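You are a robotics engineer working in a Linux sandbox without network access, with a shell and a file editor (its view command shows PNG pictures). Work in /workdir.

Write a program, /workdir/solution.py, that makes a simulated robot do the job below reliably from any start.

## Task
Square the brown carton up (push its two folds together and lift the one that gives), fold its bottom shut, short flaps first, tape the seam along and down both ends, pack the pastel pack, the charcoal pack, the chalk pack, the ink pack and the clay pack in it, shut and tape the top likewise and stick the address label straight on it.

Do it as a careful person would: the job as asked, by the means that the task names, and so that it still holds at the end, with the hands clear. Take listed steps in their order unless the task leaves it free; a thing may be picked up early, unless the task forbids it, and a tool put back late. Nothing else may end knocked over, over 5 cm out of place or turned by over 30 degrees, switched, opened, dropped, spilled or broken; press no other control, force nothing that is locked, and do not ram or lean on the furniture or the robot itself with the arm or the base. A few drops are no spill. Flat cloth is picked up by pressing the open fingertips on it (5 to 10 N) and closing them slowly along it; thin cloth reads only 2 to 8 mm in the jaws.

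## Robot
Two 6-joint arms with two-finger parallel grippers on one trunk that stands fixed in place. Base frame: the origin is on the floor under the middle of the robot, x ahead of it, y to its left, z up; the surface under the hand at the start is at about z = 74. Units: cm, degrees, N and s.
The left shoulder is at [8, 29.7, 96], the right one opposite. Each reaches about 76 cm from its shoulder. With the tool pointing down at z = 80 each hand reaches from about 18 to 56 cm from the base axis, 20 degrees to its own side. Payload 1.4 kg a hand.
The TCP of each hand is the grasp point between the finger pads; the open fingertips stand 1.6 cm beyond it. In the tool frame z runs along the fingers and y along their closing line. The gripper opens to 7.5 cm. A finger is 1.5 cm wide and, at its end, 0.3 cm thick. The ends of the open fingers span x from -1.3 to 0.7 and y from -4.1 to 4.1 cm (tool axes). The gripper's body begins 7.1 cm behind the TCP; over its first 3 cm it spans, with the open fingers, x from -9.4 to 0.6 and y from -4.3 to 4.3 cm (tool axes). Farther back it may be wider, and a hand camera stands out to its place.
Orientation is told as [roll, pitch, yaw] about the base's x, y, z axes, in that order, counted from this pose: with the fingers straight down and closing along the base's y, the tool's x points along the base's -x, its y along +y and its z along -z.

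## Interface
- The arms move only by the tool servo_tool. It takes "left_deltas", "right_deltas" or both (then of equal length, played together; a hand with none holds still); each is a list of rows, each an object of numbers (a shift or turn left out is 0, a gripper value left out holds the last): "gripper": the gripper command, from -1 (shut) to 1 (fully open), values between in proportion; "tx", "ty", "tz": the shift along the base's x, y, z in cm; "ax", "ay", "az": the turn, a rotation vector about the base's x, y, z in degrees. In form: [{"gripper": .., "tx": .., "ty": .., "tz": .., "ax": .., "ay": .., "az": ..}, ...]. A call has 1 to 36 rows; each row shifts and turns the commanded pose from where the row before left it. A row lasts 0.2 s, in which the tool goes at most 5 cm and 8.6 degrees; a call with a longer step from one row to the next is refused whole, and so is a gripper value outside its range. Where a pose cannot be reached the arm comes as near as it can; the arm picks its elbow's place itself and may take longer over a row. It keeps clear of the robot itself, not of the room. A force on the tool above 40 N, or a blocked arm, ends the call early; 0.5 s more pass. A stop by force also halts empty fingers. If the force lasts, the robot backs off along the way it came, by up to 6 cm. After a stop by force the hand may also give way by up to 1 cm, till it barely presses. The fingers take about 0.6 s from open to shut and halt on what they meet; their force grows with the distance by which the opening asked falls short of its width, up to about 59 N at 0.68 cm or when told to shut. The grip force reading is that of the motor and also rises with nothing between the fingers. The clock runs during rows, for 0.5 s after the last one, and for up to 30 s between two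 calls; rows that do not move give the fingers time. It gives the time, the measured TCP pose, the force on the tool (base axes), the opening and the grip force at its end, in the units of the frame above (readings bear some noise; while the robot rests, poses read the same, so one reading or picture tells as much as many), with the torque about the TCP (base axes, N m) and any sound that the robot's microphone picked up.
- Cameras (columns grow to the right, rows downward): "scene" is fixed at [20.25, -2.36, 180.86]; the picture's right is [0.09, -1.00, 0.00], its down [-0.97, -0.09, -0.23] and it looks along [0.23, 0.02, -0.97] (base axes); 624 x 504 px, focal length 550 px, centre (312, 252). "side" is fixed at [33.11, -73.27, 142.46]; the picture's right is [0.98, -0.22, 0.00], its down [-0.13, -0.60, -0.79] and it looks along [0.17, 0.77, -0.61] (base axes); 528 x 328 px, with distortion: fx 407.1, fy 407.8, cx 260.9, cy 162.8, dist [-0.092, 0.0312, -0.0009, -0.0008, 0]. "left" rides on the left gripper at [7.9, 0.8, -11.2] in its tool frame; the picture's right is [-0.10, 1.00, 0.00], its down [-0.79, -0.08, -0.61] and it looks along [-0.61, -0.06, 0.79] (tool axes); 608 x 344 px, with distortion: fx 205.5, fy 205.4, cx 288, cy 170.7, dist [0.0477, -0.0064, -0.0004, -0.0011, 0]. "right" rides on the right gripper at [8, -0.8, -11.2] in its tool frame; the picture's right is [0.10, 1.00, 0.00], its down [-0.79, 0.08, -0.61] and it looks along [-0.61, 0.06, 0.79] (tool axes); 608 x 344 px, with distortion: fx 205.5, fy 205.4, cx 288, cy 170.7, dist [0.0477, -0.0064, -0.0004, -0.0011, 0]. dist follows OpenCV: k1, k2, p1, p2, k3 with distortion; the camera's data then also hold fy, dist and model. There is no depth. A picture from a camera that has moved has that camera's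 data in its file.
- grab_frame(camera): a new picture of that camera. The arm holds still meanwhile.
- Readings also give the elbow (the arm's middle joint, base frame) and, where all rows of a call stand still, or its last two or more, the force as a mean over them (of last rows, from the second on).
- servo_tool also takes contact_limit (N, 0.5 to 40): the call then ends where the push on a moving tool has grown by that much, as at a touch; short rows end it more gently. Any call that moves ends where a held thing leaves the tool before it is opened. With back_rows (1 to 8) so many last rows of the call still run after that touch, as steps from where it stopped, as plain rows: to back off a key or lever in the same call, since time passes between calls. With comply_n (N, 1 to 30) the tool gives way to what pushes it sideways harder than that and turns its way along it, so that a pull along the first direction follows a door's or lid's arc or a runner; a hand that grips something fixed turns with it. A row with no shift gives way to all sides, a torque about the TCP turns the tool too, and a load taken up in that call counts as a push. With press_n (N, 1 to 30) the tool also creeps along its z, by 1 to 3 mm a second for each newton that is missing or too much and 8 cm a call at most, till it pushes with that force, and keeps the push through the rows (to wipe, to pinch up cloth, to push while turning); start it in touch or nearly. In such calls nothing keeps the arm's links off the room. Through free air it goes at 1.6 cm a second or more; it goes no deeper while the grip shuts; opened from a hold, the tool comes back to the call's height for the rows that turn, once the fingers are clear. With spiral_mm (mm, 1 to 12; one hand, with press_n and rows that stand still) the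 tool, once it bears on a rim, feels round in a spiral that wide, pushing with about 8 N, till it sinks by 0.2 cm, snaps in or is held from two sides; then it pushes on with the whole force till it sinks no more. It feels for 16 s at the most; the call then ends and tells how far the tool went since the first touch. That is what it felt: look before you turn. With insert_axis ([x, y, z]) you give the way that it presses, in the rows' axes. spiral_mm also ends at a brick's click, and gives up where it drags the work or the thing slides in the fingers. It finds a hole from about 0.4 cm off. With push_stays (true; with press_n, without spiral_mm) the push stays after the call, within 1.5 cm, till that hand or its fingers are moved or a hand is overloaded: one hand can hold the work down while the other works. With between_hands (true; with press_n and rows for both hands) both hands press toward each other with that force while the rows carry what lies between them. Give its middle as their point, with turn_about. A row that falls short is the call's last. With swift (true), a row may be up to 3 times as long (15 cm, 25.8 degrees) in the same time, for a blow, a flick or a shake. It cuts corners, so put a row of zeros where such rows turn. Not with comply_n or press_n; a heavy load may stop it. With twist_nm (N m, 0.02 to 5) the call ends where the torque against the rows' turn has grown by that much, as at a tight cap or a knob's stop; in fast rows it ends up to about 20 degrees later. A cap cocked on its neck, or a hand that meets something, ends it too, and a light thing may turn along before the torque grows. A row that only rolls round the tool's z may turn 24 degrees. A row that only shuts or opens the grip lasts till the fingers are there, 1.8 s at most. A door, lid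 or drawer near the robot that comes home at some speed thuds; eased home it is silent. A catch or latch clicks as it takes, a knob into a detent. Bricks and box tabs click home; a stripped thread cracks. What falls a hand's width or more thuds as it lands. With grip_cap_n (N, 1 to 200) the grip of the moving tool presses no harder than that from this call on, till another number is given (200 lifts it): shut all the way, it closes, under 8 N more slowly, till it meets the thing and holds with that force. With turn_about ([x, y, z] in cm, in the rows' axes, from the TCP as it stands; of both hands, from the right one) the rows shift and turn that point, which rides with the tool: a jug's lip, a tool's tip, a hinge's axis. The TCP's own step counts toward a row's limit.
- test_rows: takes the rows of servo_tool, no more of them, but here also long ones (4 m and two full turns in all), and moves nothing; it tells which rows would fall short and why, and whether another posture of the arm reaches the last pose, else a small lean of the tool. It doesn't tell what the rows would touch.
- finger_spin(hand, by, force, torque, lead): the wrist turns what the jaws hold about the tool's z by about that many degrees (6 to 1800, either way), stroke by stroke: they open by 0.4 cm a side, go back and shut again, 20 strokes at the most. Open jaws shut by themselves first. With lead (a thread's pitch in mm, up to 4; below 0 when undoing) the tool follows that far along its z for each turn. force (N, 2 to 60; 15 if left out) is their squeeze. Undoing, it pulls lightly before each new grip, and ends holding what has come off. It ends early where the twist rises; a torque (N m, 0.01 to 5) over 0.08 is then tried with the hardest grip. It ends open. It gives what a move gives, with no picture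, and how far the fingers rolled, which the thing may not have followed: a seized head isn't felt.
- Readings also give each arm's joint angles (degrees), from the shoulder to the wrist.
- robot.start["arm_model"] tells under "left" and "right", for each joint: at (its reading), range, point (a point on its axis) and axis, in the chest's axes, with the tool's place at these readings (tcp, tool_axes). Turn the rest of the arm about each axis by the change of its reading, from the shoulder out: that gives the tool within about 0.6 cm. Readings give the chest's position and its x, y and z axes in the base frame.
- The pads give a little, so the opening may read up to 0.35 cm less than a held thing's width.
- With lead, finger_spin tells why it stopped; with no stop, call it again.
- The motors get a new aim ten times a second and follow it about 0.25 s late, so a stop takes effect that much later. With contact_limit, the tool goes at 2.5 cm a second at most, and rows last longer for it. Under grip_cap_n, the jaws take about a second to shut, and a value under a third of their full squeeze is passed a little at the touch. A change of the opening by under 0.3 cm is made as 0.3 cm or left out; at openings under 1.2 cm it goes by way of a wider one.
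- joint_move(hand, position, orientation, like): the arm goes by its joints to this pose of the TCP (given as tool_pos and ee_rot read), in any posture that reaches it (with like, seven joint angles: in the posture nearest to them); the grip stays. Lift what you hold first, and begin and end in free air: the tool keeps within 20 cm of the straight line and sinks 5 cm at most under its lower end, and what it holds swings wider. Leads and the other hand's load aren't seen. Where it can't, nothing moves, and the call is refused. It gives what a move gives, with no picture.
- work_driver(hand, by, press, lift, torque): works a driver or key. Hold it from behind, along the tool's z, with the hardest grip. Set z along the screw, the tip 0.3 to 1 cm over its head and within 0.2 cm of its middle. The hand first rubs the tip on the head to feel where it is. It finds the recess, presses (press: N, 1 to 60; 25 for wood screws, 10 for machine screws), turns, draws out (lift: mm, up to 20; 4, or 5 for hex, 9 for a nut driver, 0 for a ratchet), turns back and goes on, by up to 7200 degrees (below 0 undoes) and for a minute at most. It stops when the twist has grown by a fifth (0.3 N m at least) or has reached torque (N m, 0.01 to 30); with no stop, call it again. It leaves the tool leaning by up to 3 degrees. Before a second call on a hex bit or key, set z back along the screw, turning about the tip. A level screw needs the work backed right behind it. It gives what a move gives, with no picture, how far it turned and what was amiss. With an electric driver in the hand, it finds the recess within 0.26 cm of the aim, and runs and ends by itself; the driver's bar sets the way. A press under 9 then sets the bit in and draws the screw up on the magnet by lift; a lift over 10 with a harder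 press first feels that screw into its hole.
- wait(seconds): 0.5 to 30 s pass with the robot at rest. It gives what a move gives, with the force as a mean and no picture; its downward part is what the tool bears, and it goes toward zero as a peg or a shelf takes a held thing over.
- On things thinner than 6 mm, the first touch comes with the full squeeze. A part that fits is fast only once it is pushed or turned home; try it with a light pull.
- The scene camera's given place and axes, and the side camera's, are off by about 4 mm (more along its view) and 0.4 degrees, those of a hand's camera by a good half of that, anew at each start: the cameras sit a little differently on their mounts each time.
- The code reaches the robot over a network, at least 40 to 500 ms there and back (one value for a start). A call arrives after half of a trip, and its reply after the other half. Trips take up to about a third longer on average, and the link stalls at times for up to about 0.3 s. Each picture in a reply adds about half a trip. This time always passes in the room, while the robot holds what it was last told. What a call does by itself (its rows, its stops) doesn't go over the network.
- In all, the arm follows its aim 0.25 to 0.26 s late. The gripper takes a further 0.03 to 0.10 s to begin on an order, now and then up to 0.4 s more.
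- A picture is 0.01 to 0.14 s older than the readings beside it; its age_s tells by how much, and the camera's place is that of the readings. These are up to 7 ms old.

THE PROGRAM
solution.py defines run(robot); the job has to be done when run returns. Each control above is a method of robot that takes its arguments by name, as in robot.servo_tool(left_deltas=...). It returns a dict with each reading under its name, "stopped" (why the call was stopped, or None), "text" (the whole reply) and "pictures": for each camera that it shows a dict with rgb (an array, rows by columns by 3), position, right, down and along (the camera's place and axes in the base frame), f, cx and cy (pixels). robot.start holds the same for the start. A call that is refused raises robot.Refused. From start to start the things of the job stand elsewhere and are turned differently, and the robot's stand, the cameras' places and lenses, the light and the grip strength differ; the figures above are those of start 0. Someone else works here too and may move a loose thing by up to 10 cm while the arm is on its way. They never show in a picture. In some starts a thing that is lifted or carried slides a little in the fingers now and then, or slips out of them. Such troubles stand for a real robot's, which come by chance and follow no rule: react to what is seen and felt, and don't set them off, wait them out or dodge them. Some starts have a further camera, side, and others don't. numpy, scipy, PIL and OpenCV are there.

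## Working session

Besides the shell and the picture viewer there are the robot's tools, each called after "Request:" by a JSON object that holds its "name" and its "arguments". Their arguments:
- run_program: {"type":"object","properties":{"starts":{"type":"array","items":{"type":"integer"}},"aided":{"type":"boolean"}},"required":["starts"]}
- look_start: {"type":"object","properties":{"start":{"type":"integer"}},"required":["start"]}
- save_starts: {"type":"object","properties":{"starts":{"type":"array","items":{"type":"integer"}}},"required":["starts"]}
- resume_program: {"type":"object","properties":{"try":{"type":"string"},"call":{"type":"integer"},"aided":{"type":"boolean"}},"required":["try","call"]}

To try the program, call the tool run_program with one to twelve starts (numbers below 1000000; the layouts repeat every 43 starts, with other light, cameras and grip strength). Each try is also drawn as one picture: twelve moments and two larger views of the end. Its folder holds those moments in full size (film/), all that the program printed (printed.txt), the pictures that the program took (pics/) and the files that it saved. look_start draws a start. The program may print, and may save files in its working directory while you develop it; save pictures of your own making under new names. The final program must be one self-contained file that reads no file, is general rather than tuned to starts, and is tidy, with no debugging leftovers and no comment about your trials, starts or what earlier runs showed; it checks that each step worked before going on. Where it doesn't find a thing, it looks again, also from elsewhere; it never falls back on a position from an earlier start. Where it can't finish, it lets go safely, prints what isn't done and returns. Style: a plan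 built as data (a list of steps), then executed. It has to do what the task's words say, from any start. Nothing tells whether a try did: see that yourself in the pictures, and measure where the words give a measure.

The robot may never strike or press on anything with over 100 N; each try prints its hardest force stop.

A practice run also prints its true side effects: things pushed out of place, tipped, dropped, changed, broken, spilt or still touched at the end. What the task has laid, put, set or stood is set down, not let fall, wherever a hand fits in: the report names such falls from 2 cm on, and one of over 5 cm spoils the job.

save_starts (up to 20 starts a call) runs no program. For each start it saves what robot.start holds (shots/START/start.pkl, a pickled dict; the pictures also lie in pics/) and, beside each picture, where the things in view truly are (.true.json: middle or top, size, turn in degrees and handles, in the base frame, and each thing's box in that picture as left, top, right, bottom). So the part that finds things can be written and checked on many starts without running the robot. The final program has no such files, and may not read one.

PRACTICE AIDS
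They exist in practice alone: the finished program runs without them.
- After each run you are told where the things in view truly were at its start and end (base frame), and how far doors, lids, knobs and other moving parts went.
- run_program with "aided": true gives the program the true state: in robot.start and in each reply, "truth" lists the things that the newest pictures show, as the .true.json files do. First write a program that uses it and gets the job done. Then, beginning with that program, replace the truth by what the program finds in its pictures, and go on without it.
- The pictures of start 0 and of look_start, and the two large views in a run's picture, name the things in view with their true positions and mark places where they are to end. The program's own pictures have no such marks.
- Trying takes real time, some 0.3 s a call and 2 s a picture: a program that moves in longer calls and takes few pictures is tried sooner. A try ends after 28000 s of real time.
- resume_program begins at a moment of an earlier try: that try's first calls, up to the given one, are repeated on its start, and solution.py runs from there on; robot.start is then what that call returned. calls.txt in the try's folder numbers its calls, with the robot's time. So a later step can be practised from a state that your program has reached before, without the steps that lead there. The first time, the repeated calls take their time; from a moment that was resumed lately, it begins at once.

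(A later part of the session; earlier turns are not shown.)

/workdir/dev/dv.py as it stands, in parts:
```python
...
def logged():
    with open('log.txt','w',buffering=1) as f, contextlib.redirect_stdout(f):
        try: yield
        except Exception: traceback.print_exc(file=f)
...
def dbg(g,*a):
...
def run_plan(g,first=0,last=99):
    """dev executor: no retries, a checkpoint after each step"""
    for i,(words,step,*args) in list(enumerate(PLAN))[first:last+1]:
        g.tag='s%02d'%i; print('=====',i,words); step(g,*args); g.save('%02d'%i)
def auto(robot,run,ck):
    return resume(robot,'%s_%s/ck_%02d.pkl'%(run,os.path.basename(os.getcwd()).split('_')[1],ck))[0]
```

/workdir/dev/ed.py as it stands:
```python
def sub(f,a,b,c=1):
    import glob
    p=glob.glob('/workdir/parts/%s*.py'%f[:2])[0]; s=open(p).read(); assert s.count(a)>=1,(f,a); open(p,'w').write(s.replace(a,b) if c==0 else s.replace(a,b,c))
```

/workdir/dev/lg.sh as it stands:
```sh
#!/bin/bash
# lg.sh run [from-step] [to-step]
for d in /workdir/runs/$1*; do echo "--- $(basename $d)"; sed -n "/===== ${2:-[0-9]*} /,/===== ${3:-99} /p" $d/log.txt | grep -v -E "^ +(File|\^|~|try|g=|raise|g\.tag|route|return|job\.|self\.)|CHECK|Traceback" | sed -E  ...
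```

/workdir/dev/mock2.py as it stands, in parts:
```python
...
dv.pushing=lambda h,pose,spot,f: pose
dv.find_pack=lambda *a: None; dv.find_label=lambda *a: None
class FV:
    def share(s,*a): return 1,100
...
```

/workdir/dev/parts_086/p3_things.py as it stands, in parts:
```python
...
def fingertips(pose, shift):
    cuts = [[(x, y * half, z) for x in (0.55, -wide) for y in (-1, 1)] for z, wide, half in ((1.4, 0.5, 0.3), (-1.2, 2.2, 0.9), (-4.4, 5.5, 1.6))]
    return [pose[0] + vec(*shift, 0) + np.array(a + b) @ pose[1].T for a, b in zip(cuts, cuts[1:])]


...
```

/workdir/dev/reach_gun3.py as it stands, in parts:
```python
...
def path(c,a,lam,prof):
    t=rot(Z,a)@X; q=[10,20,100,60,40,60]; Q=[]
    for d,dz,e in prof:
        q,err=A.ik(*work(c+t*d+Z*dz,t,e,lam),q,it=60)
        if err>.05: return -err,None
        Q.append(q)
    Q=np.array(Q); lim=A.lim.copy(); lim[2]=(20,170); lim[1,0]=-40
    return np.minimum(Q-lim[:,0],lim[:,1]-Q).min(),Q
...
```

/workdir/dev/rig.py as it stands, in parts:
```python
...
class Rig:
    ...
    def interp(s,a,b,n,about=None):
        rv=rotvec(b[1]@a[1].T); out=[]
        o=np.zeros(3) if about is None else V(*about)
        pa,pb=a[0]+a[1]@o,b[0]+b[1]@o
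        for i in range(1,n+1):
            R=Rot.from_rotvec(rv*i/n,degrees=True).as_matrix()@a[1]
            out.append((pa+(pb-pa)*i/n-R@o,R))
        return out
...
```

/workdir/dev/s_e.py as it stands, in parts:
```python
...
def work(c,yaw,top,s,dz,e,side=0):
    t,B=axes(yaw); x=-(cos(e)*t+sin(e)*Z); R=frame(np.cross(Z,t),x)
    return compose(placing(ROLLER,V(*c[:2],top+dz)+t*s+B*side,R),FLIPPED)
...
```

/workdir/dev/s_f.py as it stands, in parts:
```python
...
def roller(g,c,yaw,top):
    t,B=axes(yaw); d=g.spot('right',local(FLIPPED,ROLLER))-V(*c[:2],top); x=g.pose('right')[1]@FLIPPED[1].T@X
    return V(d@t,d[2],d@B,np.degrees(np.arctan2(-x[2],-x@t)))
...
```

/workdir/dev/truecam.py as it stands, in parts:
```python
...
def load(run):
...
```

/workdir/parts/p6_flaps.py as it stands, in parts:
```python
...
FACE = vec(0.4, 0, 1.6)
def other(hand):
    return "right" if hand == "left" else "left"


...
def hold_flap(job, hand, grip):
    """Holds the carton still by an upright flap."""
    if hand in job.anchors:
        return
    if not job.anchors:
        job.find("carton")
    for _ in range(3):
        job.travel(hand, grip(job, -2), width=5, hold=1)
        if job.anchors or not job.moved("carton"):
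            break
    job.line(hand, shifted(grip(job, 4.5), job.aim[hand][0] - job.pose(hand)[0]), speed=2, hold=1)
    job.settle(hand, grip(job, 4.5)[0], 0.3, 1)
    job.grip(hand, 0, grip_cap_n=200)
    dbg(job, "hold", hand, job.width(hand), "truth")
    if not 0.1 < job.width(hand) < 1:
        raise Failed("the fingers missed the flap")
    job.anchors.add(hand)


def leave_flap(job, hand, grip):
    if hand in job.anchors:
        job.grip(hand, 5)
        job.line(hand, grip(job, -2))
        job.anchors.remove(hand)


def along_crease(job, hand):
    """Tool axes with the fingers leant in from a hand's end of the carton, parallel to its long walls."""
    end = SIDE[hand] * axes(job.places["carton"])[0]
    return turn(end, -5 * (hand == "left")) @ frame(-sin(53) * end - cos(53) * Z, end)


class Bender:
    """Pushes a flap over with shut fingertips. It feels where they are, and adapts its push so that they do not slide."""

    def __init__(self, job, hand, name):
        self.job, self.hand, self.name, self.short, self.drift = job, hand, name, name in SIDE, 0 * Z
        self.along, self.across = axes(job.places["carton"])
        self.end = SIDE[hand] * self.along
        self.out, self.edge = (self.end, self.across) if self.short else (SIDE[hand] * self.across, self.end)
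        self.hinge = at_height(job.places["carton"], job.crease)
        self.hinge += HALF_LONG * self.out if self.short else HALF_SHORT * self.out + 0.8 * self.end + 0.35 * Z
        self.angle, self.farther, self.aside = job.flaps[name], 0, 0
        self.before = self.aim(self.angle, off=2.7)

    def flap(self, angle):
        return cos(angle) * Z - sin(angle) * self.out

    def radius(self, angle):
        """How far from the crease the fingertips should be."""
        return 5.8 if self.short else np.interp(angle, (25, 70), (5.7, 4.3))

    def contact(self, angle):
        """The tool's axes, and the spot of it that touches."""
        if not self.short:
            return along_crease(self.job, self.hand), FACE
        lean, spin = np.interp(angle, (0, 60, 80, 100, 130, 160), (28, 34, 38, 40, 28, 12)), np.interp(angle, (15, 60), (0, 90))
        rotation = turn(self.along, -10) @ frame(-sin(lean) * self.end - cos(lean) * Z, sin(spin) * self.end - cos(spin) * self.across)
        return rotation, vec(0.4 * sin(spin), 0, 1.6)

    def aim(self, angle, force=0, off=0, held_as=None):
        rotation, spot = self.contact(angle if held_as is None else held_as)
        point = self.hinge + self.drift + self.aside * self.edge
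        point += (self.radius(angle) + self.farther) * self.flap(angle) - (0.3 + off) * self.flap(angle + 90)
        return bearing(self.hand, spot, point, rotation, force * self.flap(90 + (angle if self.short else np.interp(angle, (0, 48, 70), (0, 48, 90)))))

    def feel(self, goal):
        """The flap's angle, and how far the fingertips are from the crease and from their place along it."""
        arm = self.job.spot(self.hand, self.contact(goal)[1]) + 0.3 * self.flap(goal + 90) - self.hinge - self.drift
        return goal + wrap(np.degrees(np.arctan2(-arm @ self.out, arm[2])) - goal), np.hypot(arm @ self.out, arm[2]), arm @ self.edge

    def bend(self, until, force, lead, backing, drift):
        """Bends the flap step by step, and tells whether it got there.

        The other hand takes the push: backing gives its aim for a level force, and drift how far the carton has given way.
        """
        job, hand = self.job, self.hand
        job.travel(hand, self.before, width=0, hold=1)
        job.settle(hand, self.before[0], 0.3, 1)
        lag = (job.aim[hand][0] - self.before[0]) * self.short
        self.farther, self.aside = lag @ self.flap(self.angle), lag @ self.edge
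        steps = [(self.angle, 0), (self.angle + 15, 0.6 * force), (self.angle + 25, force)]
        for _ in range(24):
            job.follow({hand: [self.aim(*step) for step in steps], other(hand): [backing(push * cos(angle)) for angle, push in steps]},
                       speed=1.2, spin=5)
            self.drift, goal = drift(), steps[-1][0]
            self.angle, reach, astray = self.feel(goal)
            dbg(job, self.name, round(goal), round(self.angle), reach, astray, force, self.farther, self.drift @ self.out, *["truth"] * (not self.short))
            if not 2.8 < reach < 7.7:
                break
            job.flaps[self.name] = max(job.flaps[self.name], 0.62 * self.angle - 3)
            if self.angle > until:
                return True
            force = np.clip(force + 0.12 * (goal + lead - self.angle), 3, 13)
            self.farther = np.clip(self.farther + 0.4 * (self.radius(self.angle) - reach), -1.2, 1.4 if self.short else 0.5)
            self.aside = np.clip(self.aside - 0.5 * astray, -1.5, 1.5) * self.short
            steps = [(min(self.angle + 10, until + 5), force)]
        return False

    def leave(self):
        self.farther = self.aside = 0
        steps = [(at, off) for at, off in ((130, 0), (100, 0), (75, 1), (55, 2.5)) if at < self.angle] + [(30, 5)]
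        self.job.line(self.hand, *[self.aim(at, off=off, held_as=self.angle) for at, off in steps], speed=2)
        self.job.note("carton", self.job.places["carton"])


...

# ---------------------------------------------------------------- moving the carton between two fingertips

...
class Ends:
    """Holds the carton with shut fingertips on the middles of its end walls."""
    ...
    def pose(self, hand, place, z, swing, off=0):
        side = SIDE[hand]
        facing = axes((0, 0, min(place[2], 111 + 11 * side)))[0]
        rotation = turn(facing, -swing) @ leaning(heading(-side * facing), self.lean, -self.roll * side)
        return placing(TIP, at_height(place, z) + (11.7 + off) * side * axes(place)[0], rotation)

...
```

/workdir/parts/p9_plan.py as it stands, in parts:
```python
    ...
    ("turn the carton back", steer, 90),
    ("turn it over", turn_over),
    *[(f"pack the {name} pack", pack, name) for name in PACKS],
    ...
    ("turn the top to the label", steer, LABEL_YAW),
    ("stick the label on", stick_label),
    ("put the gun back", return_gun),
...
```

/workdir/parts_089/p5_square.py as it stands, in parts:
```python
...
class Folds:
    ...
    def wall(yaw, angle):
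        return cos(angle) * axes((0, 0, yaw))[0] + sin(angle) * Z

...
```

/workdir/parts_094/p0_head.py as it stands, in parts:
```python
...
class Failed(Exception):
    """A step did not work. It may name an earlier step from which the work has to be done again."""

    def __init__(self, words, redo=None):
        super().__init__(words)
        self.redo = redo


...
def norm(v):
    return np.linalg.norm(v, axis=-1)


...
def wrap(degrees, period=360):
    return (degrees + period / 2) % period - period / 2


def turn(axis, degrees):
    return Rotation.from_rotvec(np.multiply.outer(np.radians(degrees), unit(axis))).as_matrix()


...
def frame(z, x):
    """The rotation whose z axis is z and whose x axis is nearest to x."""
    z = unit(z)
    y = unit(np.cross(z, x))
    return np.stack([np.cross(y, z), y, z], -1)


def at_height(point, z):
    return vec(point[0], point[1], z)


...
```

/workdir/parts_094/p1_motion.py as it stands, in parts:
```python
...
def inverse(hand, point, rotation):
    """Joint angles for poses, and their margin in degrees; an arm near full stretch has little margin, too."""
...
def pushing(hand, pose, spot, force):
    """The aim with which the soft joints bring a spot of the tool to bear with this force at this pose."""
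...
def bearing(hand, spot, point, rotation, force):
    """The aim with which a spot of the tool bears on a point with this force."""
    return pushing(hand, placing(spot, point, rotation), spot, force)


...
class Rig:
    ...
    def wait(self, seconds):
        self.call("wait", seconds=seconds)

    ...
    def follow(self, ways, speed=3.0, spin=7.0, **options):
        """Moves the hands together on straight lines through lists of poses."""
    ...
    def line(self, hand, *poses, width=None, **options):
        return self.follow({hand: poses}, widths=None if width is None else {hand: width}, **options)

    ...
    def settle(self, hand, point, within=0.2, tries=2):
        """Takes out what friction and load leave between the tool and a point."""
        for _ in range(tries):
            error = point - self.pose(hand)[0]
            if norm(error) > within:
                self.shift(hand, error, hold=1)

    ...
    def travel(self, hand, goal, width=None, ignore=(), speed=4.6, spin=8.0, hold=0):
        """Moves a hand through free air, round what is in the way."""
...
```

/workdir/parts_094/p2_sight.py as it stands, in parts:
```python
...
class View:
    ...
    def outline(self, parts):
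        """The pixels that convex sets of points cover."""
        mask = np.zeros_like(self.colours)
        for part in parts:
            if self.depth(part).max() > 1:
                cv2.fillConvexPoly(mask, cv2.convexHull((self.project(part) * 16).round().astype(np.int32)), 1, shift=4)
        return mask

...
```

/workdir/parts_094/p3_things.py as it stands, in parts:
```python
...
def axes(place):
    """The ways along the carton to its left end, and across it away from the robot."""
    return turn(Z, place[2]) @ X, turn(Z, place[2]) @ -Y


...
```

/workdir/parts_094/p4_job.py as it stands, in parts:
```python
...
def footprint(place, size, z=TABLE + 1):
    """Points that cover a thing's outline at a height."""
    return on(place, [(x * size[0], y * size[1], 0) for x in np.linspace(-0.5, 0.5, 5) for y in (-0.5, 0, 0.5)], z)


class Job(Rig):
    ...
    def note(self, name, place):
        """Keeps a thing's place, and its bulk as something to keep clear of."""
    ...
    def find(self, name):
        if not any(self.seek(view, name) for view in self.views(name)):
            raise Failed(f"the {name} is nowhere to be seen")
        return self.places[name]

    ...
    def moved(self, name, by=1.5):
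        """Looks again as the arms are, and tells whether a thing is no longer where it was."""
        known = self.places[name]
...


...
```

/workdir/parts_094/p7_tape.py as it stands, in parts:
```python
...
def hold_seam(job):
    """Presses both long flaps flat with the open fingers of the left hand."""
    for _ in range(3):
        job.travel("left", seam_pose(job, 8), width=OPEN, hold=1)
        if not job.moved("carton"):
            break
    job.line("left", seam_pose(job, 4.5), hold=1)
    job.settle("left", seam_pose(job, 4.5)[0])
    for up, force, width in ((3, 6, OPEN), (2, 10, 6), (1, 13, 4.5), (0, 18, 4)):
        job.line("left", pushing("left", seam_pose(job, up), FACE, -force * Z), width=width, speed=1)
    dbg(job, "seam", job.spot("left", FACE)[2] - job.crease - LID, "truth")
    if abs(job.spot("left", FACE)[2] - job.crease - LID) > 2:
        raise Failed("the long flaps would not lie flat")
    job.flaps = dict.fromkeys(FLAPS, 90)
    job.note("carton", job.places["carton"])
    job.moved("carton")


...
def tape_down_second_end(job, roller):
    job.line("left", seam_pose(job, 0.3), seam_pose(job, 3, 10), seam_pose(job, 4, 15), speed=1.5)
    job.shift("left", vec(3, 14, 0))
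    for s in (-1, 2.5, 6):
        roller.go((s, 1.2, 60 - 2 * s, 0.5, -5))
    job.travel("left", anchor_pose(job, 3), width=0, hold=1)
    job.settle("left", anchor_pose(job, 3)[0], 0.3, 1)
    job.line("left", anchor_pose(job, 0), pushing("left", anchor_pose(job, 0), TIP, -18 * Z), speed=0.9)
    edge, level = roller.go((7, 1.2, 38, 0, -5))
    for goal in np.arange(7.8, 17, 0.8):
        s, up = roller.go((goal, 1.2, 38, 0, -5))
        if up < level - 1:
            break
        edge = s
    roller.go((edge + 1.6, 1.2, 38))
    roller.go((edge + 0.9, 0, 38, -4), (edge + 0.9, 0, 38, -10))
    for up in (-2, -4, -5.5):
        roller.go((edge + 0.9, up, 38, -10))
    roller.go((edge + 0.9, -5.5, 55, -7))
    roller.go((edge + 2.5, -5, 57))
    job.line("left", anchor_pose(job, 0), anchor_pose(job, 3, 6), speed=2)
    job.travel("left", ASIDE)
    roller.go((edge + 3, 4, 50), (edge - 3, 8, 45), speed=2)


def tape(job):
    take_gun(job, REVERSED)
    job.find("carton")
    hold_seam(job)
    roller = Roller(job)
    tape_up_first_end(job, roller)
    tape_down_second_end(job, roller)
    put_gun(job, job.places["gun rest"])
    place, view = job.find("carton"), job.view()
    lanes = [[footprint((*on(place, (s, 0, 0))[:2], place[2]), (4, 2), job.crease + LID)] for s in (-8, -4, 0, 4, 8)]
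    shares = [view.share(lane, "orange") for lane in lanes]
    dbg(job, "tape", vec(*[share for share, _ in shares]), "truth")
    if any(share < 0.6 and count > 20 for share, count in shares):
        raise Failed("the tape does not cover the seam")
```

```bash
cd /workdir/dev && export OMP_NUM_THREADS=1
cat > e1.py <<'EOF'
from ed import *
p='/workdir/parts/p6_flaps.py'; s=open(p).read()
a=s.index('class Bender'); b=s.index('# ---------------------------------------------------------------- moving the carton')
new='''class Bender:
    """Pushes a flap over with shut fingertips. It feels where they are, and adapts its push so that they do not slide."""

    # How far to bend, the first force, the angle by which the flap may run ahead, the fingertips' distance from the crease
    # at first and at last, how far beyond that they may be aimed, and by what angle the push gets steeper than the flap.
    WAYS = {"left": (153, 6, 6, (5.8, 5.8), 1.4, 0), "right": (153, 6, 6, (5.8, 5.8), 1.4, 0),
            "far": (60, 9, 0, (5.7, 4.3), 0.5, 20), "near": (72, 9, 0, (5.5, 5.2), 0.7, 0)}

    def __init__(self, job, name):
        self.job, self.name, self.short, self.hand = job, name, name in SIDE, {"far": "left", "near": "right"}.get(name, name)
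        self.until, self.force, self.lead, self.radii, self.farthest, self.steeper = self.WAYS[name]
        self.along, self.across = axes(job.places["carton"])
        self.end = SIDE[self.hand] * self.along
        self.out, self.edge = (self.end, self.across) if self.short else (SIDE[self.hand] * self.across, self.end)
        self.hinge = at_height(job.places["carton"], job.crease)
        self.hinge += HALF_LONG * self.out if self.short else HALF_SHORT * self.out + 0.8 * self.end + 0.35 * Z
        self.angle, self.farther, self.aside, self.drift = job.flaps[name], 0, 0, 0 * Z

    def flap(self, angle):
        return cos(angle) * Z - sin(angle) * self.out

    def radius(self, angle):
        return np.interp(angle, (25, 70), self.radii)

    def contact(self, angle):
        """The tool's axes, and the spot of it that touches."""
        if not self.short:
            return along_crease(self.job, self.hand), FACE
        lean, spin = np.interp(angle, (0, 60, 80, 100, 130, 160), (28, 34, 38, 40, 28, 12)), np.interp(angle, (15, 60), (0, 90))
        rotation = turn(self.along, -10) @ frame(-sin(lean) * self.end - cos(lean) * Z, sin(spin) * self.end - cos(spin) * self.across)
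        return rotation, vec(0.4 * sin(spin), 0, 1.6)

    def aim(self, angle, force=0, off=0, held_as=None):
        rotation, spot = self.contact(angle if held_as is None else held_as)
        point = self.hinge + self.drift + self.aside * self.edge
        point += (self.radius(angle) + self.farther) * self.flap(angle) - (0.3 + off) * self.flap(angle + 90)
        return bearing(self.hand, spot, point, rotation, force * self.flap(angle + 90 + np.interp(angle, (48, 70, 90), (0, self.steeper, 0))))

    def feel(self, goal):
        """The flap's angle, and how far the fingertips are from the crease and from their place along it."""
        arm = self.job.spot(self.hand, self.contact(goal)[1]) + 0.3 * self.flap(goal + 90) - self.hinge - self.drift
        return goal + wrap(np.degrees(np.arctan2(-arm @ self.out, arm[2])) - goal), np.hypot(arm @ self.out, arm[2]), arm @ self.edge

    def bend(self, backing, drift):
        """Bends the flap step by step, and tells whether it got there.

        The other hand takes the push: backing gives its aim for a level force, and drift how far the carton has given way.
        """
        job, hand, force, before = self.job, self.hand, self.force, self.aim(self.angle, off=2.7)
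        job.travel(hand, before, width=0, hold=1)
        job.settle(hand, before[0], 0.3, 1)
        lag = (job.aim[hand][0] - before[0]) * self.short
        self.farther, self.aside = lag @ self.flap(self.angle), lag @ self.edge
        steps = [(self.angle, 0), (self.angle + 15, 0.6 * force), (self.angle + 25, force)]
        for _ in range(24):
            job.follow({hand: [self.aim(*step) for step in steps], other(hand): [backing(push * cos(angle)) for angle, push in steps]},
                       speed=1.2, spin=5)
            self.drift, goal = drift(), steps[-1][0]
            self.angle, reach, astray = self.feel(goal)
            dbg(job, self.name, round(goal), round(self.angle), reach, astray, force, self.farther, self.drift @ self.out, *["truth"] * (not self.short))
            if not 2.8 < reach < 7.7:
                break
            job.flaps[self.name] = max(job.flaps[self.name], 0.62 * self.angle - 3)
            if self.angle > self.until:
                return True
            force = np.clip(force + 0.12 * (goal + self.lead - self.angle), 3, 13)
            self.farther = np.clip(self.farther + 0.4 * (self.radius(self.angle) - reach), -1.2, self.farthest)
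            self.aside = np.clip(self.aside - 0.5 * astray, -1.5, 1.5) * self.short
            steps = [(min(self.angle + 10, self.until + 5), force)]
        return False

    def bend_against_pinch(self):
        job, anchor = self.job, other(self.hand)
        rest, origin = job.aim[anchor], job.pose(anchor)[0]
        bent = self.bend(lambda push: pushing(anchor, rest, 0 * Z, 0.6 * push * self.out), lambda: (job.pose(anchor)[0] - origin) * (1, 1, 0))
        job.line(anchor, rest)
        return bent

    def finish(self, bent):
        """Holds the bent flap till its crease has set, a long one pressed flat, and lets it spring back."""
        job = self.job
        if bent and not self.short:
            job.line(self.hand, self.aim(90, 12), speed=1.2)
            bent = abs(job.spot(self.hand, FACE)[2] - job.crease - LID) < 1.5
            job.flaps[self.name] = 50
        job.wait(3 if self.short else 5)
        dbg(job, "bent", vec(*self.feel(self.angle)), "truth")
        self.farther = self.aside = 0
        steps = [(at, off) for at, off in ((130, 0), (100, 0), (75, 1), (55, 2.5)) if at < self.angle] + [(30, 5)]
        job.line(self.hand, *[self.aim(at, off=off, held_as=self.angle) for at, off in steps], speed=2)
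        job.note("carton", job.places["carton"])
        if not bent:
            raise Failed(f"the {self.name} flap did not bend far enough")


def fold(job, name):
    """Folds a flap while the other hand holds an upright one. A short flap is bent far in, and springs back to level."""
    hand = "right" if name == "right" else "left"
    hold_flap(job, other(hand), long_grip if hand == "left" else short_grip)
    leave_flap(job, hand, short_grip)
    bender = Bender(job, name)
    bender.finish(bender.bend_against_pinch())


def behind_wall(job, force=0, off=0, up=0):
    """The aim with which the left hand's shut fingers back the far wall at its crease."""
    along, across = axes(job.places["carton"])
    point = at_height(job.places["carton"], job.crease - 2 + up) + 0.8 * along + (HALF_SHORT + 1.4 + off) * across
    return bearing("left", FACE, point, along_crease(job, "left"), -force * (across + 0.25 * Z))


def fold_last(job):
    """Folds the near long flap while the left hand backs the far wall."""
    if not job.anchors:
        job.find("carton")
    for _ in range(3):
        job.travel("left", behind_wall(job, 0, 2.5, 4), width=0, hold=1)
        if not job.moved("carton"):
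            break
    job.line("left", behind_wall(job, 0, 2.5), hold=1, speed=1.5)
    job.settle("left", behind_wall(job, 0, 2.5)[0], 0.3, 1)
    job.line("left", behind_wall(job), behind_wall(job, 1.5), speed=1, hold=1)
    leave_flap(job, "right", long_grip)
    bender, origin = Bender(job, "near"), job.spot("left", FACE)
    bent = bender.bend(lambda push: behind_wall(job, 0.75 * push), lambda: (job.spot("left", FACE) - origin) @ bender.out * bender.out)
    job.line("left", behind_wall(job), behind_wall(job, 0, 3), behind_wall(job, 0, 3, 6))
    bender.finish(bent)


'''
s=s[:a]+new+s[b:]
open(p,'w').write(s)
for w in("bottom","top"):
    sub('p9','''    *[(f"fold the %s's {hand} short flap", fold_short, hand) for hand in ("right", "left")],
    ("fold the %s's far long flap", fold_far),
    ("fold the %s's near long flap", fold_near),'''%(w,w,w),'''    *[(f"fold the %s's {name} short flap", fold, name) for name in ("right", "left")],
    ("fold the %s's far long flap", fold, "far"),
    ("fold the %s's near long flap", fold_last),'''%(w,w))
sub('p7','''    roller.go((edge + 1.6, 1.2, 38))
    roller.go((edge + 0.9, 0, 38, -4), (edge + 0.9, 0, 38, -10))
    for up in (-2, -4, -5.5):
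        roller.go((edge + 0.9, up, 38, -10))
''','''    for up in (-0.7, 0, 0.7):
        if roller.go((edge + 1.6, level + up, 38))[1] > level - 2.8:
            break
    for up, force in ((-2.1, 4), (-2.1, 9), (-3.5, 10), (-5.2, 10), (-6.8, 10)):
        if roller.go((edge + 0.9, level + up, 38, -force))[1] > level - 0.8:
            raise Failed("the roller slipped back over the edge")
''')
sub('p7','''    place, view = job.find("carton"), job.view()
    lanes = [[footprint((*on(place, (s, 0, 0))[:2], place[2]), (4, 2), job.crease + LID)] for s in (-8, -4, 0, 4, 8)]
    shares = [view.share(lane, "orange") for lane in lanes]
    dbg(job, "tape", vec(*[share for share, _ in shares]), "truth")
    if any(share < 0.6 and count > 20 for share, count in shares):
        raise Failed("the tape does not cover the seam")
''','''    job.find("carton")


def contrast(view, centre, along, across):
    """How far the colour of a spot differs from the card on both sides of it; nothing is known of a hidden spot."""
    tones = []
    for aside in (0, -5, 5):
        seen = view.outline([centre + aside * across + np.array([(0.6 * a * along + b * across) for a in (-1, 1) for b in (-1, 1)])]) > 0
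        seen &= view.colours != HIDDEN
        tones.append(np.log(np.median(view.rgb[seen], 0) + 4) if seen.sum() > 5 else np.full(3, np.nan))
    return norm(tones[0] - (tones[1] + tones[2]) / 2)


def check_tape(job):
    """Looks along the seam, and with the hands' cameras down both ends."""
    place, ends = job.find("carton"), Ends(job, 56, 0, 0)
    (along, across), top, found = axes(place), at_height(place, job.crease + LID), {}
    for hand, side in SIDE.items():
        job.travel(hand, ends.pose(hand, place, job.crease + 2, 10, 4), width=0, hold=1)
        view = job.view(hand)
        found[f"{hand} end"] = [contrast(view, top + side * HALF_LONG * along - down * Z, Z, across) for down in (1.8, 3, 4.2)]
        dbg(job, hand, vec(*[100 * contrast(view, top + side * HALF_LONG * along - down * Z, Z, across) for down in range(1, 10)]).round())
    view = job.view()
    found["seam"] = [contrast(view, top + s * along, along, across) for s in range(-9, 10, 2)]
    dbg(job, "tape", 100 * vec(*found["seam"]))
    for name, contrasts in found.items():
        if np.any(np.array(contrasts) < 0.1):
            raise Failed(f"the tape does not cover the {name}", back=3)
''')
sub('p0','''    """A step did not work. It may name an earlier step from which the work has to be done again."""

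    def __init__(self, words, redo=None):
        super().__init__(words)
        self.redo = redo''','''    """A step did not work. It tells how many steps back the work has to be taken up again."""

    def __init__(self, words, back=0):
        super().__init__(words)
        self.back = back''')
sub('p9','''    ("turn it over", turn_over),''','''    ("check the bottom's tape", check_tape),
    ("turn it over", turn_over),''')
sub('p9','''    ("stick the label on", stick_label),''','''    ("check the top's tape", check_tape),
    ("stick the label on", stick_label),''')
sub('p7','''    job.flaps = dict.fromkeys(FLAPS, 90)
    job.note("carton", job.places["carton"])
    job.moved("carton")
''','''    brown, count = job.view().share([footprint(job.places["carton"], (6, 9), job.crease + LID)], "brown", "orange", "white")
    dbg(job, "lid", 100 * brown, count)
    if count > 100 and brown < 0.8:
        raise Failed("a long flap stayed open")
    job.flaps = dict.fromkeys(FLAPS, 90)
    job.note("carton", job.places["carton"])
    job.moved("carton")
''')
EOF
python3 e1.py; sed -i "s/^dv.find_pack=/dv.contrast=lambda *a: 1.\ndv.find_pack=/" mock2.py; python3 mock2.py 39 | tail -1;  python3 -c "
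from dv import *
print([(i,p[0][:22]) for i,p in enumerate(PLAN)][9:])"; grep CHECK ../runs/099*/log.txt
cat > ../solution.py <<'EOF'
import sys; sys.path.insert(0,'/workdir/dev')
from dv import *
def run(robot):
    with logged():
        if os.getcwd().endswith('39'): g=auto(robot,'099',11); run_plan(g,12,99)
        else: g=auto(robot,'090',8); run_plan(g,9,99)
EOF
```

```text
CHECKPOINT 09 call 174 t 294.7
CHECKPOINT 10 call 200 t 328.8
CHECKPOINT 11 call 211 t 348.7Traceback (most recent call last):
  File "/workdir/dev/e1.py", line 139, in <module>
    ("fold the %s's near long flap", fold_near),'''%(w,w,w),'''    *[(f"fold the %s's {name} short flap", fold, name) for name in ("right", "left")],
                                                            ~~~~~~~~~~~~~~~~~~~~~~~~~~~~~~~~~~~~~~~~~~~~~~~~~~~~~~~~~~~~~~~~~~~~~~~~~~~~~~~~~~~~~~~~~
    ("fold the %s's far long flap", fold, "far"),
    ~~~~~~~~~~~~~~~~~~~~~~~~~~~~~~~~~~~~~~~~~~~~~
    ("fold the %s's near long flap", fold_last),'''%(w,w))
    ~~~~~~~~~~~~~~~~~~~~~~~~~~~~~~~~~~~~~~~~~~~~~~~^~~~~~
TypeError: not enough arguments for format string
Traceback (most recent call last):
  File "/workdir/dev/mock2.py", line 2, in <module>
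    import dv, inspect
  File "/workdir/dev/dv.py", line 3, in <module>
    for _f in sorted(glob.glob('/workdir/parts/p*.py')): exec(compile(open(_f).read(),_f,'exec'),globals())
                                                         ~~~~^^^^^^^^^^^^^^^^^^^^^^^^^^^^^^^^^^^^^^^^^^^^^^
  File "/workdir/parts/p9_plan.py", line 84, in <module>
    *[(f"fold the bottom's {hand} short flap", fold_short, hand) for hand in ("right", "left")],
                                               ^^^^^^^^^^
NameError: name 'fold_short' is not defined
Traceback (most recent call last):
  File "<string>", line 2, in <module>
    from dv import *
  File "/workdir/dev/dv.py", line 3, in <module>
    for _f in sorted(glob.glob('/workdir/parts/p*.py')): exec(compile(open(_f).read(),_f,'exec'),globals())
                                                         ~~~~^^^^^^^^^^^^^^^^^^^^^^^^^^^^^^^^^^^^^^^^^^^^^^
  File "/workdir/parts/p9_plan.py", line 84, in <module>
    *[(f"fold the bottom's {hand} short flap", fold_short, hand) for hand in ("right", "left")],
                                               ^^^^^^^^^^
NameError: name 'fold_short' is not defined
```

```bash
cd /workdir/dev && export OMP_NUM_THREADS=1 && sed -i "s/fold_last),'''%(w,w))/fold_last),'''%(w,w,w))/" e1.py && python3 e1.py; python3 mock2.py 39 | tail -1;  python3 -c "
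from dv import *
print([(i,p[0][:22]) for i,p in enumerate(PLAN)][9:])"
```

```text
39 f23 W[40  0] t928
[(9, "fold the bottom's far "), (10, "fold the bottom's near"), (11, 'turn the bottom to the'), (12, 'tape the bottom'), (13, 'turn the carton back'), (14, "check the bottom's tap"), (15, 'turn it over'), (16, 'pack the pastel pack'), (17, 'pack the charcoal pack'), (18, 'pack the chalk pack'), (19, 'pack the ink pack'), (20, 'pack the clay pack'), (21, "fold the top's right s"), (22, "fold the top's left sh"), (23, "fold the top's far lon"), (24, "fold the top's near lo"), (25, 'turn the top to the gu'), (26, 'tape the top'), (27, 'turn the top to the la'), (28, "check the top's tape"), (29, 'stick the label on'), (30, 'put the gun back')]
```

Request:
{"name": "resume_program", "arguments": {"try": "099_start39", "call": 211, "aided": true}}

```text
start 39: the program ran to its end; ended at 485 s after 112 calls; force stops 0; side effects: none; picture: runs/100_start39/film.png
truly, at the start (base frame, cm): brown carton middle [33.1, 3.2, 74.2], turned -80.0 degrees; pastel pack middle [41.2, 26.0, 75.2], turned -178.0 degrees; brown carton inside top [28.7, 2.5, 81.8], turned -80.0 degrees; charcoal pack middle [30.7, 37.0, 75.1], turned 94.0 degrees; chalk pack middle [55.1, 13.8, 75.4], turned -60.0 degrees; ink pack middle [63.8, 33.4, 76.0], turned -92.0 degrees; clay pack middle [63.3, 2.5, 75.2], turned -75.0 degrees; address label middle [68.5, -21.7, 81.5], turned -100.0 degrees; brown carton front bottom flap middle [24.3, 1.8, 74.2], turned to 0.0 degrees (shut 90.0, open 0.0); brown carton left bottom flap middle [24.1, 5.3, 74.8], turned to 0.0 degrees (shut 90.0, open 0.0); brown carton back bottom flap middle [26.8, -13.0, 75.1], turned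 to 0.0 degrees (shut 90.0, open 0.0); brown carton left wall middle [32.5, 6.7, 74.8], turned to 2.0 degrees (shut 90.0, open 0.0); brown carton back wall middle [35.6, -11.5, 75.1], turned to 178.0 degrees (shut 90.0, open 0.0); brown carton right bottom flap middle [27.8, -16.4, 74.4], turned to -0.0 degrees (shut 90.0, open 0.0); brown carton right wall middle [36.2, -15.0, 74.4], turned to 2.0 degrees (shut 90.0, open 0.0); brown carton front top flap middle [41.8, 4.7, 74.2], turned to 0.0 degrees (shut 90.0, open 0.0)
truly, at the end (base frame, cm): brown carton middle [48.0, 13.8, 86.6], turned 159.0 degrees; pastel pack middle [41.2, 26.0, 75.2], turned -178.0 degrees; brown carton inside top [45.3, 6.6, 91.1], turned 159.0 degrees; charcoal pack middle [30.7, 37.0, 75.1], turned 94.0 degrees; chalk pack middle [55.9, 16.1, 75.4], turned -68.0 degrees; ink pack middle [63.8, 33.4, 76.0], turned -92.0 degrees; clay pack middle [63.3, 2.5, 75.2], turned -75.0 degrees; address label middle [68.5, -21.7, 81.5], turned -100.0 degrees; brown carton right wall middle [34.5, 10.7, 86.6], turned to 87.4 degrees (shut 90.0, open 0.0); brown carton right bottom flap middle [38.0, 9.2, 91.1], turned to 92.9 degrees (shut 90.0, open 0.0); red tape gun middle [35.8, -37.4, 76.9], turned 34.0 degrees; brown carton right top flap middle [34.5, 10.7, 78.2], turned to -0.0 degrees (shut 90.0, open 0.0); brown carton back bottom flap middle [43.3, 3.2, 91.7], turned to 90.2 degrees (shut 90.0, open 0.0); brown carton front bottom flap middle [46.6, 10.2, 91.7], turned to 90.5 degrees (shut 90.0, open 0.0); brown carton back wall middle [42.0, -0.3, 86.6], turned to 92.6 degrees (shut 90.0, open 0.0); brown carton front top flap middle [48.0, 13.7, 77.8], turned to 1.3 degrees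 (shut 90.0, open 0.0)
truly, parts that move: brown carton front bottom flap turns from 90 (shut) to 0 (open) degrees: 0 at the start, -3.4 to 90.5 on the way, 90.5 at the end; brown carton left bottom flap turns from 90 (shut) to 0 (open) degrees: 0 at the start, 0 to 98.5 on the way, 98.4 at the end; brown carton back bottom flap turns from 90 (shut) to 0 (open) degrees: 0 at the start, 0 to 90.4 on the way, 90.2 at the end; brown carton left wall turns from 90 (shut) to 0 (open) degrees: 2 at the start, 2 to 92.4 on the way, 87.4 at the end; brown carton back wall turns from 90 (shut) to 0 (open) degrees: 178 at the start, 87.6 to 178 on the way, 92.6 at the end; brown carton right bottom flap turns from 90 (shut) to 0 (open) degrees: -0 at the start, -0 to 93.4 on the way, 92.9 at the end; brown carton right wall turns from 90 (shut) to 0 (open) degrees: 2 at the start, 2 to 92.4 on the way, 87.4 at the end; brown carton front top flap turns from 90 (shut) to 0 (open) degrees: 0 at the start, -3.3 to 1.6 on the way, 1.3 at the end
```

Request:
{"name": "resume_program", "arguments": {"try": "090_start10", "call": 153, "aided": true}}

```text
start 10: the program ran to its end; ended at 350 s after 37 calls; force stops 0; side effects: parcel back bottom is still touched; picture: runs/101_start10/film.png
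truly, at the start (base frame, cm): pastel pack middle [45.5, 27.9, 75.2], turned -41.0 degrees; brown carton inside top [46.0, 10.5, 81.8], turned -90.0 degrees; charcoal pack middle [39.3, 36.5, 75.1], turned 92.0 degrees; chalk pack middle [70.9, 8.3, 75.4], turned -44.0 degrees; ink pack middle [67.8, 23.8, 76.0], turned 157.0 degrees; clay pack middle [72.0, 36.3, 75.2], turned 91.0 degrees; address label middle [74.5, -16.0, 81.5], turned -90.0 degrees; brown carton back bottom flap middle [41.6, -4.5, 75.1], turned to 0.0 degrees (shut 90.0, open 0.0); brown carton right bottom flap middle [42.0, -8.0, 74.4], turned to -0.0 degrees (shut 90.0, open 0.0); brown carton back wall middle [50.5, -4.5, 75.1], turned to 178.0 degrees (shut 90.0, open 0.0); brown carton right wall middle [50.5, -8.0, 74.4], turned to 2.0 degrees (shut 90.0, open 0.0); brown carton front bottom flap middle [41.6, 10.5, 74.2], turned to 0.0 degrees (shut 90.0, open 0.0); brown carton left bottom flap middle [42.0, 14.0, 74.8], turned to 0.0 degrees (shut 90.0, open 0.0); red tape gun middle [52.4, -24.6, 76.9], turned 2.0 degrees; brown carton right top flap middle [59.0, -8.0, 74.4], turned to -0.0 degrees (shut 90.0, open 0.0); brown carton back top flap middle [59.4, -4.5, 75.1], turned to 0.0 degrees (shut 90.0, open 0.0)
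truly, at the end (base frame, cm): brown carton middle [43.6, 2.1, 87.3], turned 112.0 degrees; pastel pack middle [45.5, 28.0, 75.2], turned -41.0 degrees; brown carton inside top [36.2, -0.7, 91.3], turned 112.0 degrees; charcoal pack middle [39.3, 36.5, 75.1], turned 92.0 degrees; chalk pack middle [70.9, 8.3, 75.4], turned -44.0 degrees; ink pack middle [67.8, 23.8, 76.0], turned 157.0 degrees; clay pack middle [72.0, 36.3, 75.2], turned 91.0 degrees; address label middle [74.5, -16.0, 81.5], turned -90.0 degrees; brown carton back bottom flap middle [28.5, -2.9, 95.1], turned to 0.1 degrees (shut 90.0, open 0.0); brown carton front bottom flap middle [41.6, 1.8, 95.8], turned to 21.5 degrees (shut 90.0, open 0.0); brown carton left bottom flap middle [39.0, -7.2, 91.7], turned to 91.3 degrees (shut 90.0, open 0.0); brown carton back wall middle [29.2, -3.1, 86.2], turned to 92.6 degrees (shut 90.0, open 0.0); brown carton right bottom flap middle [33.2, 6.4, 90.6], turned to 96.5 degrees (shut 90.0, open 0.0); brown carton left wall middle [40.6, -10.8, 87.4], turned to 87.4 degrees (shut 90.0, open 0.0); brown carton front top flap middle [44.4, 1.9, 78.5], turned to -0.2 degrees (shut 90.0, open 0.0); brown carton right wall middle [32.2, 9.9, 86.2], turned to 87.4 degrees (shut 90.0, open 0.0)
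truly, parts that move: brown carton back bottom flap turns from 90 (shut) to 0 (open) degrees: 0 at the start, 0 to 4.8 on the way, 0.1 at the end; brown carton right bottom flap turns from 90 (shut) to 0 (open) degrees: -0 at the start, -0 to 96.7 on the way, 96.5 at the end; brown carton back wall turns from 90 (shut) to 0 (open) degrees: 178 at the start, 87.6 to 178 on the way, 92.6 at the end; brown carton right wall turns from 90 (shut) to 0 (open) degrees: 2 at the start, 2 to 92.4 on the way, 87.4 at the end; brown carton front bottom flap turns from 90 (shut) to 0 (open) degrees: 0 at the start, -1.1 to 41 on the way, 21.5 at the end; brown carton left bottom flap turns from 90 (shut) to 0 (open) degrees: 0 at the start, 0 to 91.4 on the way, 91.3 at the end; brown carton right top flap turns from 90 (shut) to 0 (open) degrees: -0 at the start, -0 to 1 on the way, 1 at the end; brown carton back top flap turns from 90 (shut) to 0 (open) degrees: 0 at the start, 0 to 1.4 on the way, 1.4 at the end
```

```bash
cd /workdir && dev/lg.sh 100 | tail -22; dev/lg.sh 101
```

```text
[295 t445] roller [13.4 1.2 38. 0. -5. ] [14.8 -2.5 -0.2] | true [14.5 -3.1 1. 41. ] F [-0.2 -2.8 -4.2]
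[297 t446] roller [13.5 0.5 38. ] [13.9 -1.5 -0.1] | true [13.3 -1.7 1.2 38.2] F [-0.2 -2.1 -5.1]
[299 t448] roller [12.8 -0.9 38. -4. ] [12.7 -1. 0.1] | true [12.7 -1.5 1.1 36.7] F [-3.2 2. -2.3]
 SOUND [300] heard: rip
[301 t449] roller [12.8 -0.9 38. -9. ] [12.4 -0.9 0.2] | true [12.7 -1.5 1.1 36.7] F [-6.6 5.2 -1.7]
 SOUND [302] heard: rip
[303 t451] roller [12.8 -2.3 38. -10. ] [12.2 -1.5 0.3] | true [12.7 -2.2 1.2 37.1] F [-8.5 3.9 -2.5]
[305 t452] roller [12.8 -4. 38. -10. ] [12.2 -3.2 0.2] | true [12.6 -4. 0.8 37.3] F [-6.9 4. -1.6]
 SOUND [306] heard: rip
[307 t454] roller [12.8 -5.6 38. -10. ] [12.2 -4.8 0.2] | true [12.4 -5.4 1. 36.8] F [-7.2 4.8 -1.3]
 SOUND [308] heard: snap
[309 t456] roller [12.8 -5.5 55. -7. ] [11.7 -5.9 -0. ] | true [12.2 -6.6 0.7 51.3] F [-8.1 3.4 -4. ]
[311 t458] roller [14.4 -5. 57. ] [14. -7. -0.9] | true [13.9 -7.7 -0.2 55.8] F [-0.7 -2.2 -5.3]
[315 t466] roller [8.9 8. 45. ] [9.8 5. 0.3] | true [9.7 4.5 1.1 45.3] F [0.4 -0.1 -6.5]
[321 t481] seek carton [44.8 7. 157.2 87.8] 
===== 13 turn the carton back
[322 t481] seek carton [44.8 7. 157.9 88.2] 
 if os.getcwd().endswith('39'): g=auto(robot,'099',11); run_plan(g,12,99)
 ends.carry(np.linspace(ends.take(z, 10), goal, 6)[1:], z, 10, speed=1.2, hold=2)
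 way = self.route(hand, goal, None if width is None else max(width, self.width(hand)), ignore)
 w=Rig.route(s,h,goal,width,ignore); q=np.array([np.interp(np.linspace(0,3,31),range(4),j) for j in w.T]).T; c=s.clearance(h,q,width,ignore)
dv.Failed: the right arm cannot reach [58. 0. 90.]
--- 101_start10
===== 9 fold the bottom's far long flap
[157 t301] far 25 34 5.5 0.4 9 0.0 -0.4 | c [39. -0.5 86.8] yaw 106 shear 91 bb3 fb20 lb91 rb97
[159 t302] far 44 42 4.7 0.2 7.9 -0.0 -0.6 | c [38.8 -0.6 86.8] yaw 106 shear 91 bb3 fb26 lb91 rb97
[161 t304] far 52 46 4.4 0.1 8.2 0.2 -0.7 | c [38.8 -0.6 86.8] yaw 106 shear 91 bb4 fb29 ft-3 lb91 rb97
[163 t305] far 56 49 4.2 0.1 8.9 0.4 -0.7 | c [38.8 -0.5 86.8] yaw 106 shear 91 bb4 fb31 ft-3 lb91 rb97
[165 t306] far 59 52 3.8 0.2 9.8 0.5 -0.7 | c [38.8 -0.5 86.8] yaw 106 shear 91 bb4 fb32 ft-3 lb91 rb97
[167 t308] far 62 56 3.5 0.3 10.5 0.5 -0.7 | c [38.8 -0.6 86.8] yaw 106 shear 91 bb4 fb34 ft-3 lb91 rb97
[169 t309] far 65 59 3.1 0.4 11.3 0.5 -0.7 | c [38.8 -0.6 86.8] yaw 106 shear 91 bb4 fb34 ft-3 lb91 rb97
[171 t311] far 65 60 3.0 0.5 11.9 0.5 -0.7 | c [38.8 -0.6 86.8] yaw 106 shear 91 bb4 fb35 ft-3 lb91 rb97
[175 t319] bent [71.9 2.8 0.5] | c [38.4 -0.6 86.7] yaw 104 shear 91 bb4 fb41 ft-4 lb91 rb97
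===== 10 fold the bottom's near long flap
[178 t325] seek carton None 
[186 t339] near 25 63 9.9 1.0 9 0.0 3.1 | c [36.7 -0.5 86.7] yaw 112 shear 87 fb22 lb91 rb96
[189 t347] bent [63.5 10.2 1.1] | c [37.5 -0.7 86.6] yaw 112 shear 87 fb22 lb91 rb96
 else: g=auto(robot,'090',8); run_plan(g,9,99)
 bender.finish(bent)
dv.Failed: the near flap did not bend far enough
```

```bash
cd /workdir/dev && export OMP_NUM_THREADS=1 && cat > t2.py <<'EOF'
from dv import *
for st in(0,10,39,5):
  for h in SIDE:
    D=[]
    for f in sorted(glob.glob(f'../runs/090_start{st}/p*_s0[12]_{h}.pkl')):
        d=pickle.load(open(f,'rb')); D.append(inverse(h,*d['aim'][h])[0]-np.array(d['r'][h+'_joint angles'])[[0,1,3,4,5,6]] if 0 else inverse(h,*d['aim'][h])[0]-inverse(h,vec(*d['r'][h+'_tool_pos']),Rotation.from_euler('xyz',d['r'][h+'_ee_rot'],degrees=True).as_matrix()@DOWN)[0])
    D=np.radians(D)*JOINT_STIFFNESS/100; print(st,h,np.percentile(D,15,axis=0),np.percentile(D,85,axis=0))
EOF
python3 t2.py; cd ../runs/100_start39; ls film; sed -n '/^30[89]/,/^322/p' calls.txt | tr '\n' ';'
```

```text
0 left [-0.48 -1.2  -1.3  -0.18 -0.16 -0.13] [0.51 1.62 1.23 0.12 0.18 0.11]
0 right [-0.23 -1.42 -1.68 -0.16 -0.12 -0.1 ] [0.53 1.56 0.96 0.16 0.14 0.08]
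10 left [-0.48 -1.9  -0.87 -0.2  -0.17 -0.12] [0.47 1.45 1.35 0.15 0.17 0.09]
10 right [-0.68 -1.32 -1.68 -0.12 -0.13 -0.16] [0.65 1.44 0.83 0.12 0.17 0.14]
39 left [-0.68 -1.36 -1.52 -0.14 -0.09 -0.1 ] [0.52 1.81 1.29 0.11 0.16 0.13]
39 right [-0.49 -1.57 -1.92 -0.17 -0.12 -0.15] [0.68 1.43 1.13 0.15 0.15 0.1 ]
5 left [-0.55 -1.24 -1.35 -0.13 -0.12 -0.12] [0.6  1.53 1.12 0.11 0.13 0.11]
5 right [-0.56 -1.54 -2.21 -0.18 -0.11 -0.15] [0.74 2.16 0.88 0.13 0.14 0.14]
00_268s.png
01_298s.png
02_334s.png
03_349s.png
04_357s.png
05_369s.png
06_382s.png
07_383s.png
08_425s.png
09_448s.png
10_481s.png
11_485s.png
308 456.3 s servo_tool;309 456.4 s grab_frame;310 458.7 s servo_tool;311 458.8 s grab_frame;312 461.1 s servo_tool;313 464.4 s servo_tool;314 466.6 s servo_tool;315 466.8 s grab_frame;316 474.4 s servo_tool;317 475.9 s servo_tool;318 478.1 s servo_tool;319 479.9 s servo_tool;320 481.2 s servo_tool;321 481.3 s grab_frame;322 481.8 s grab_frame;
```

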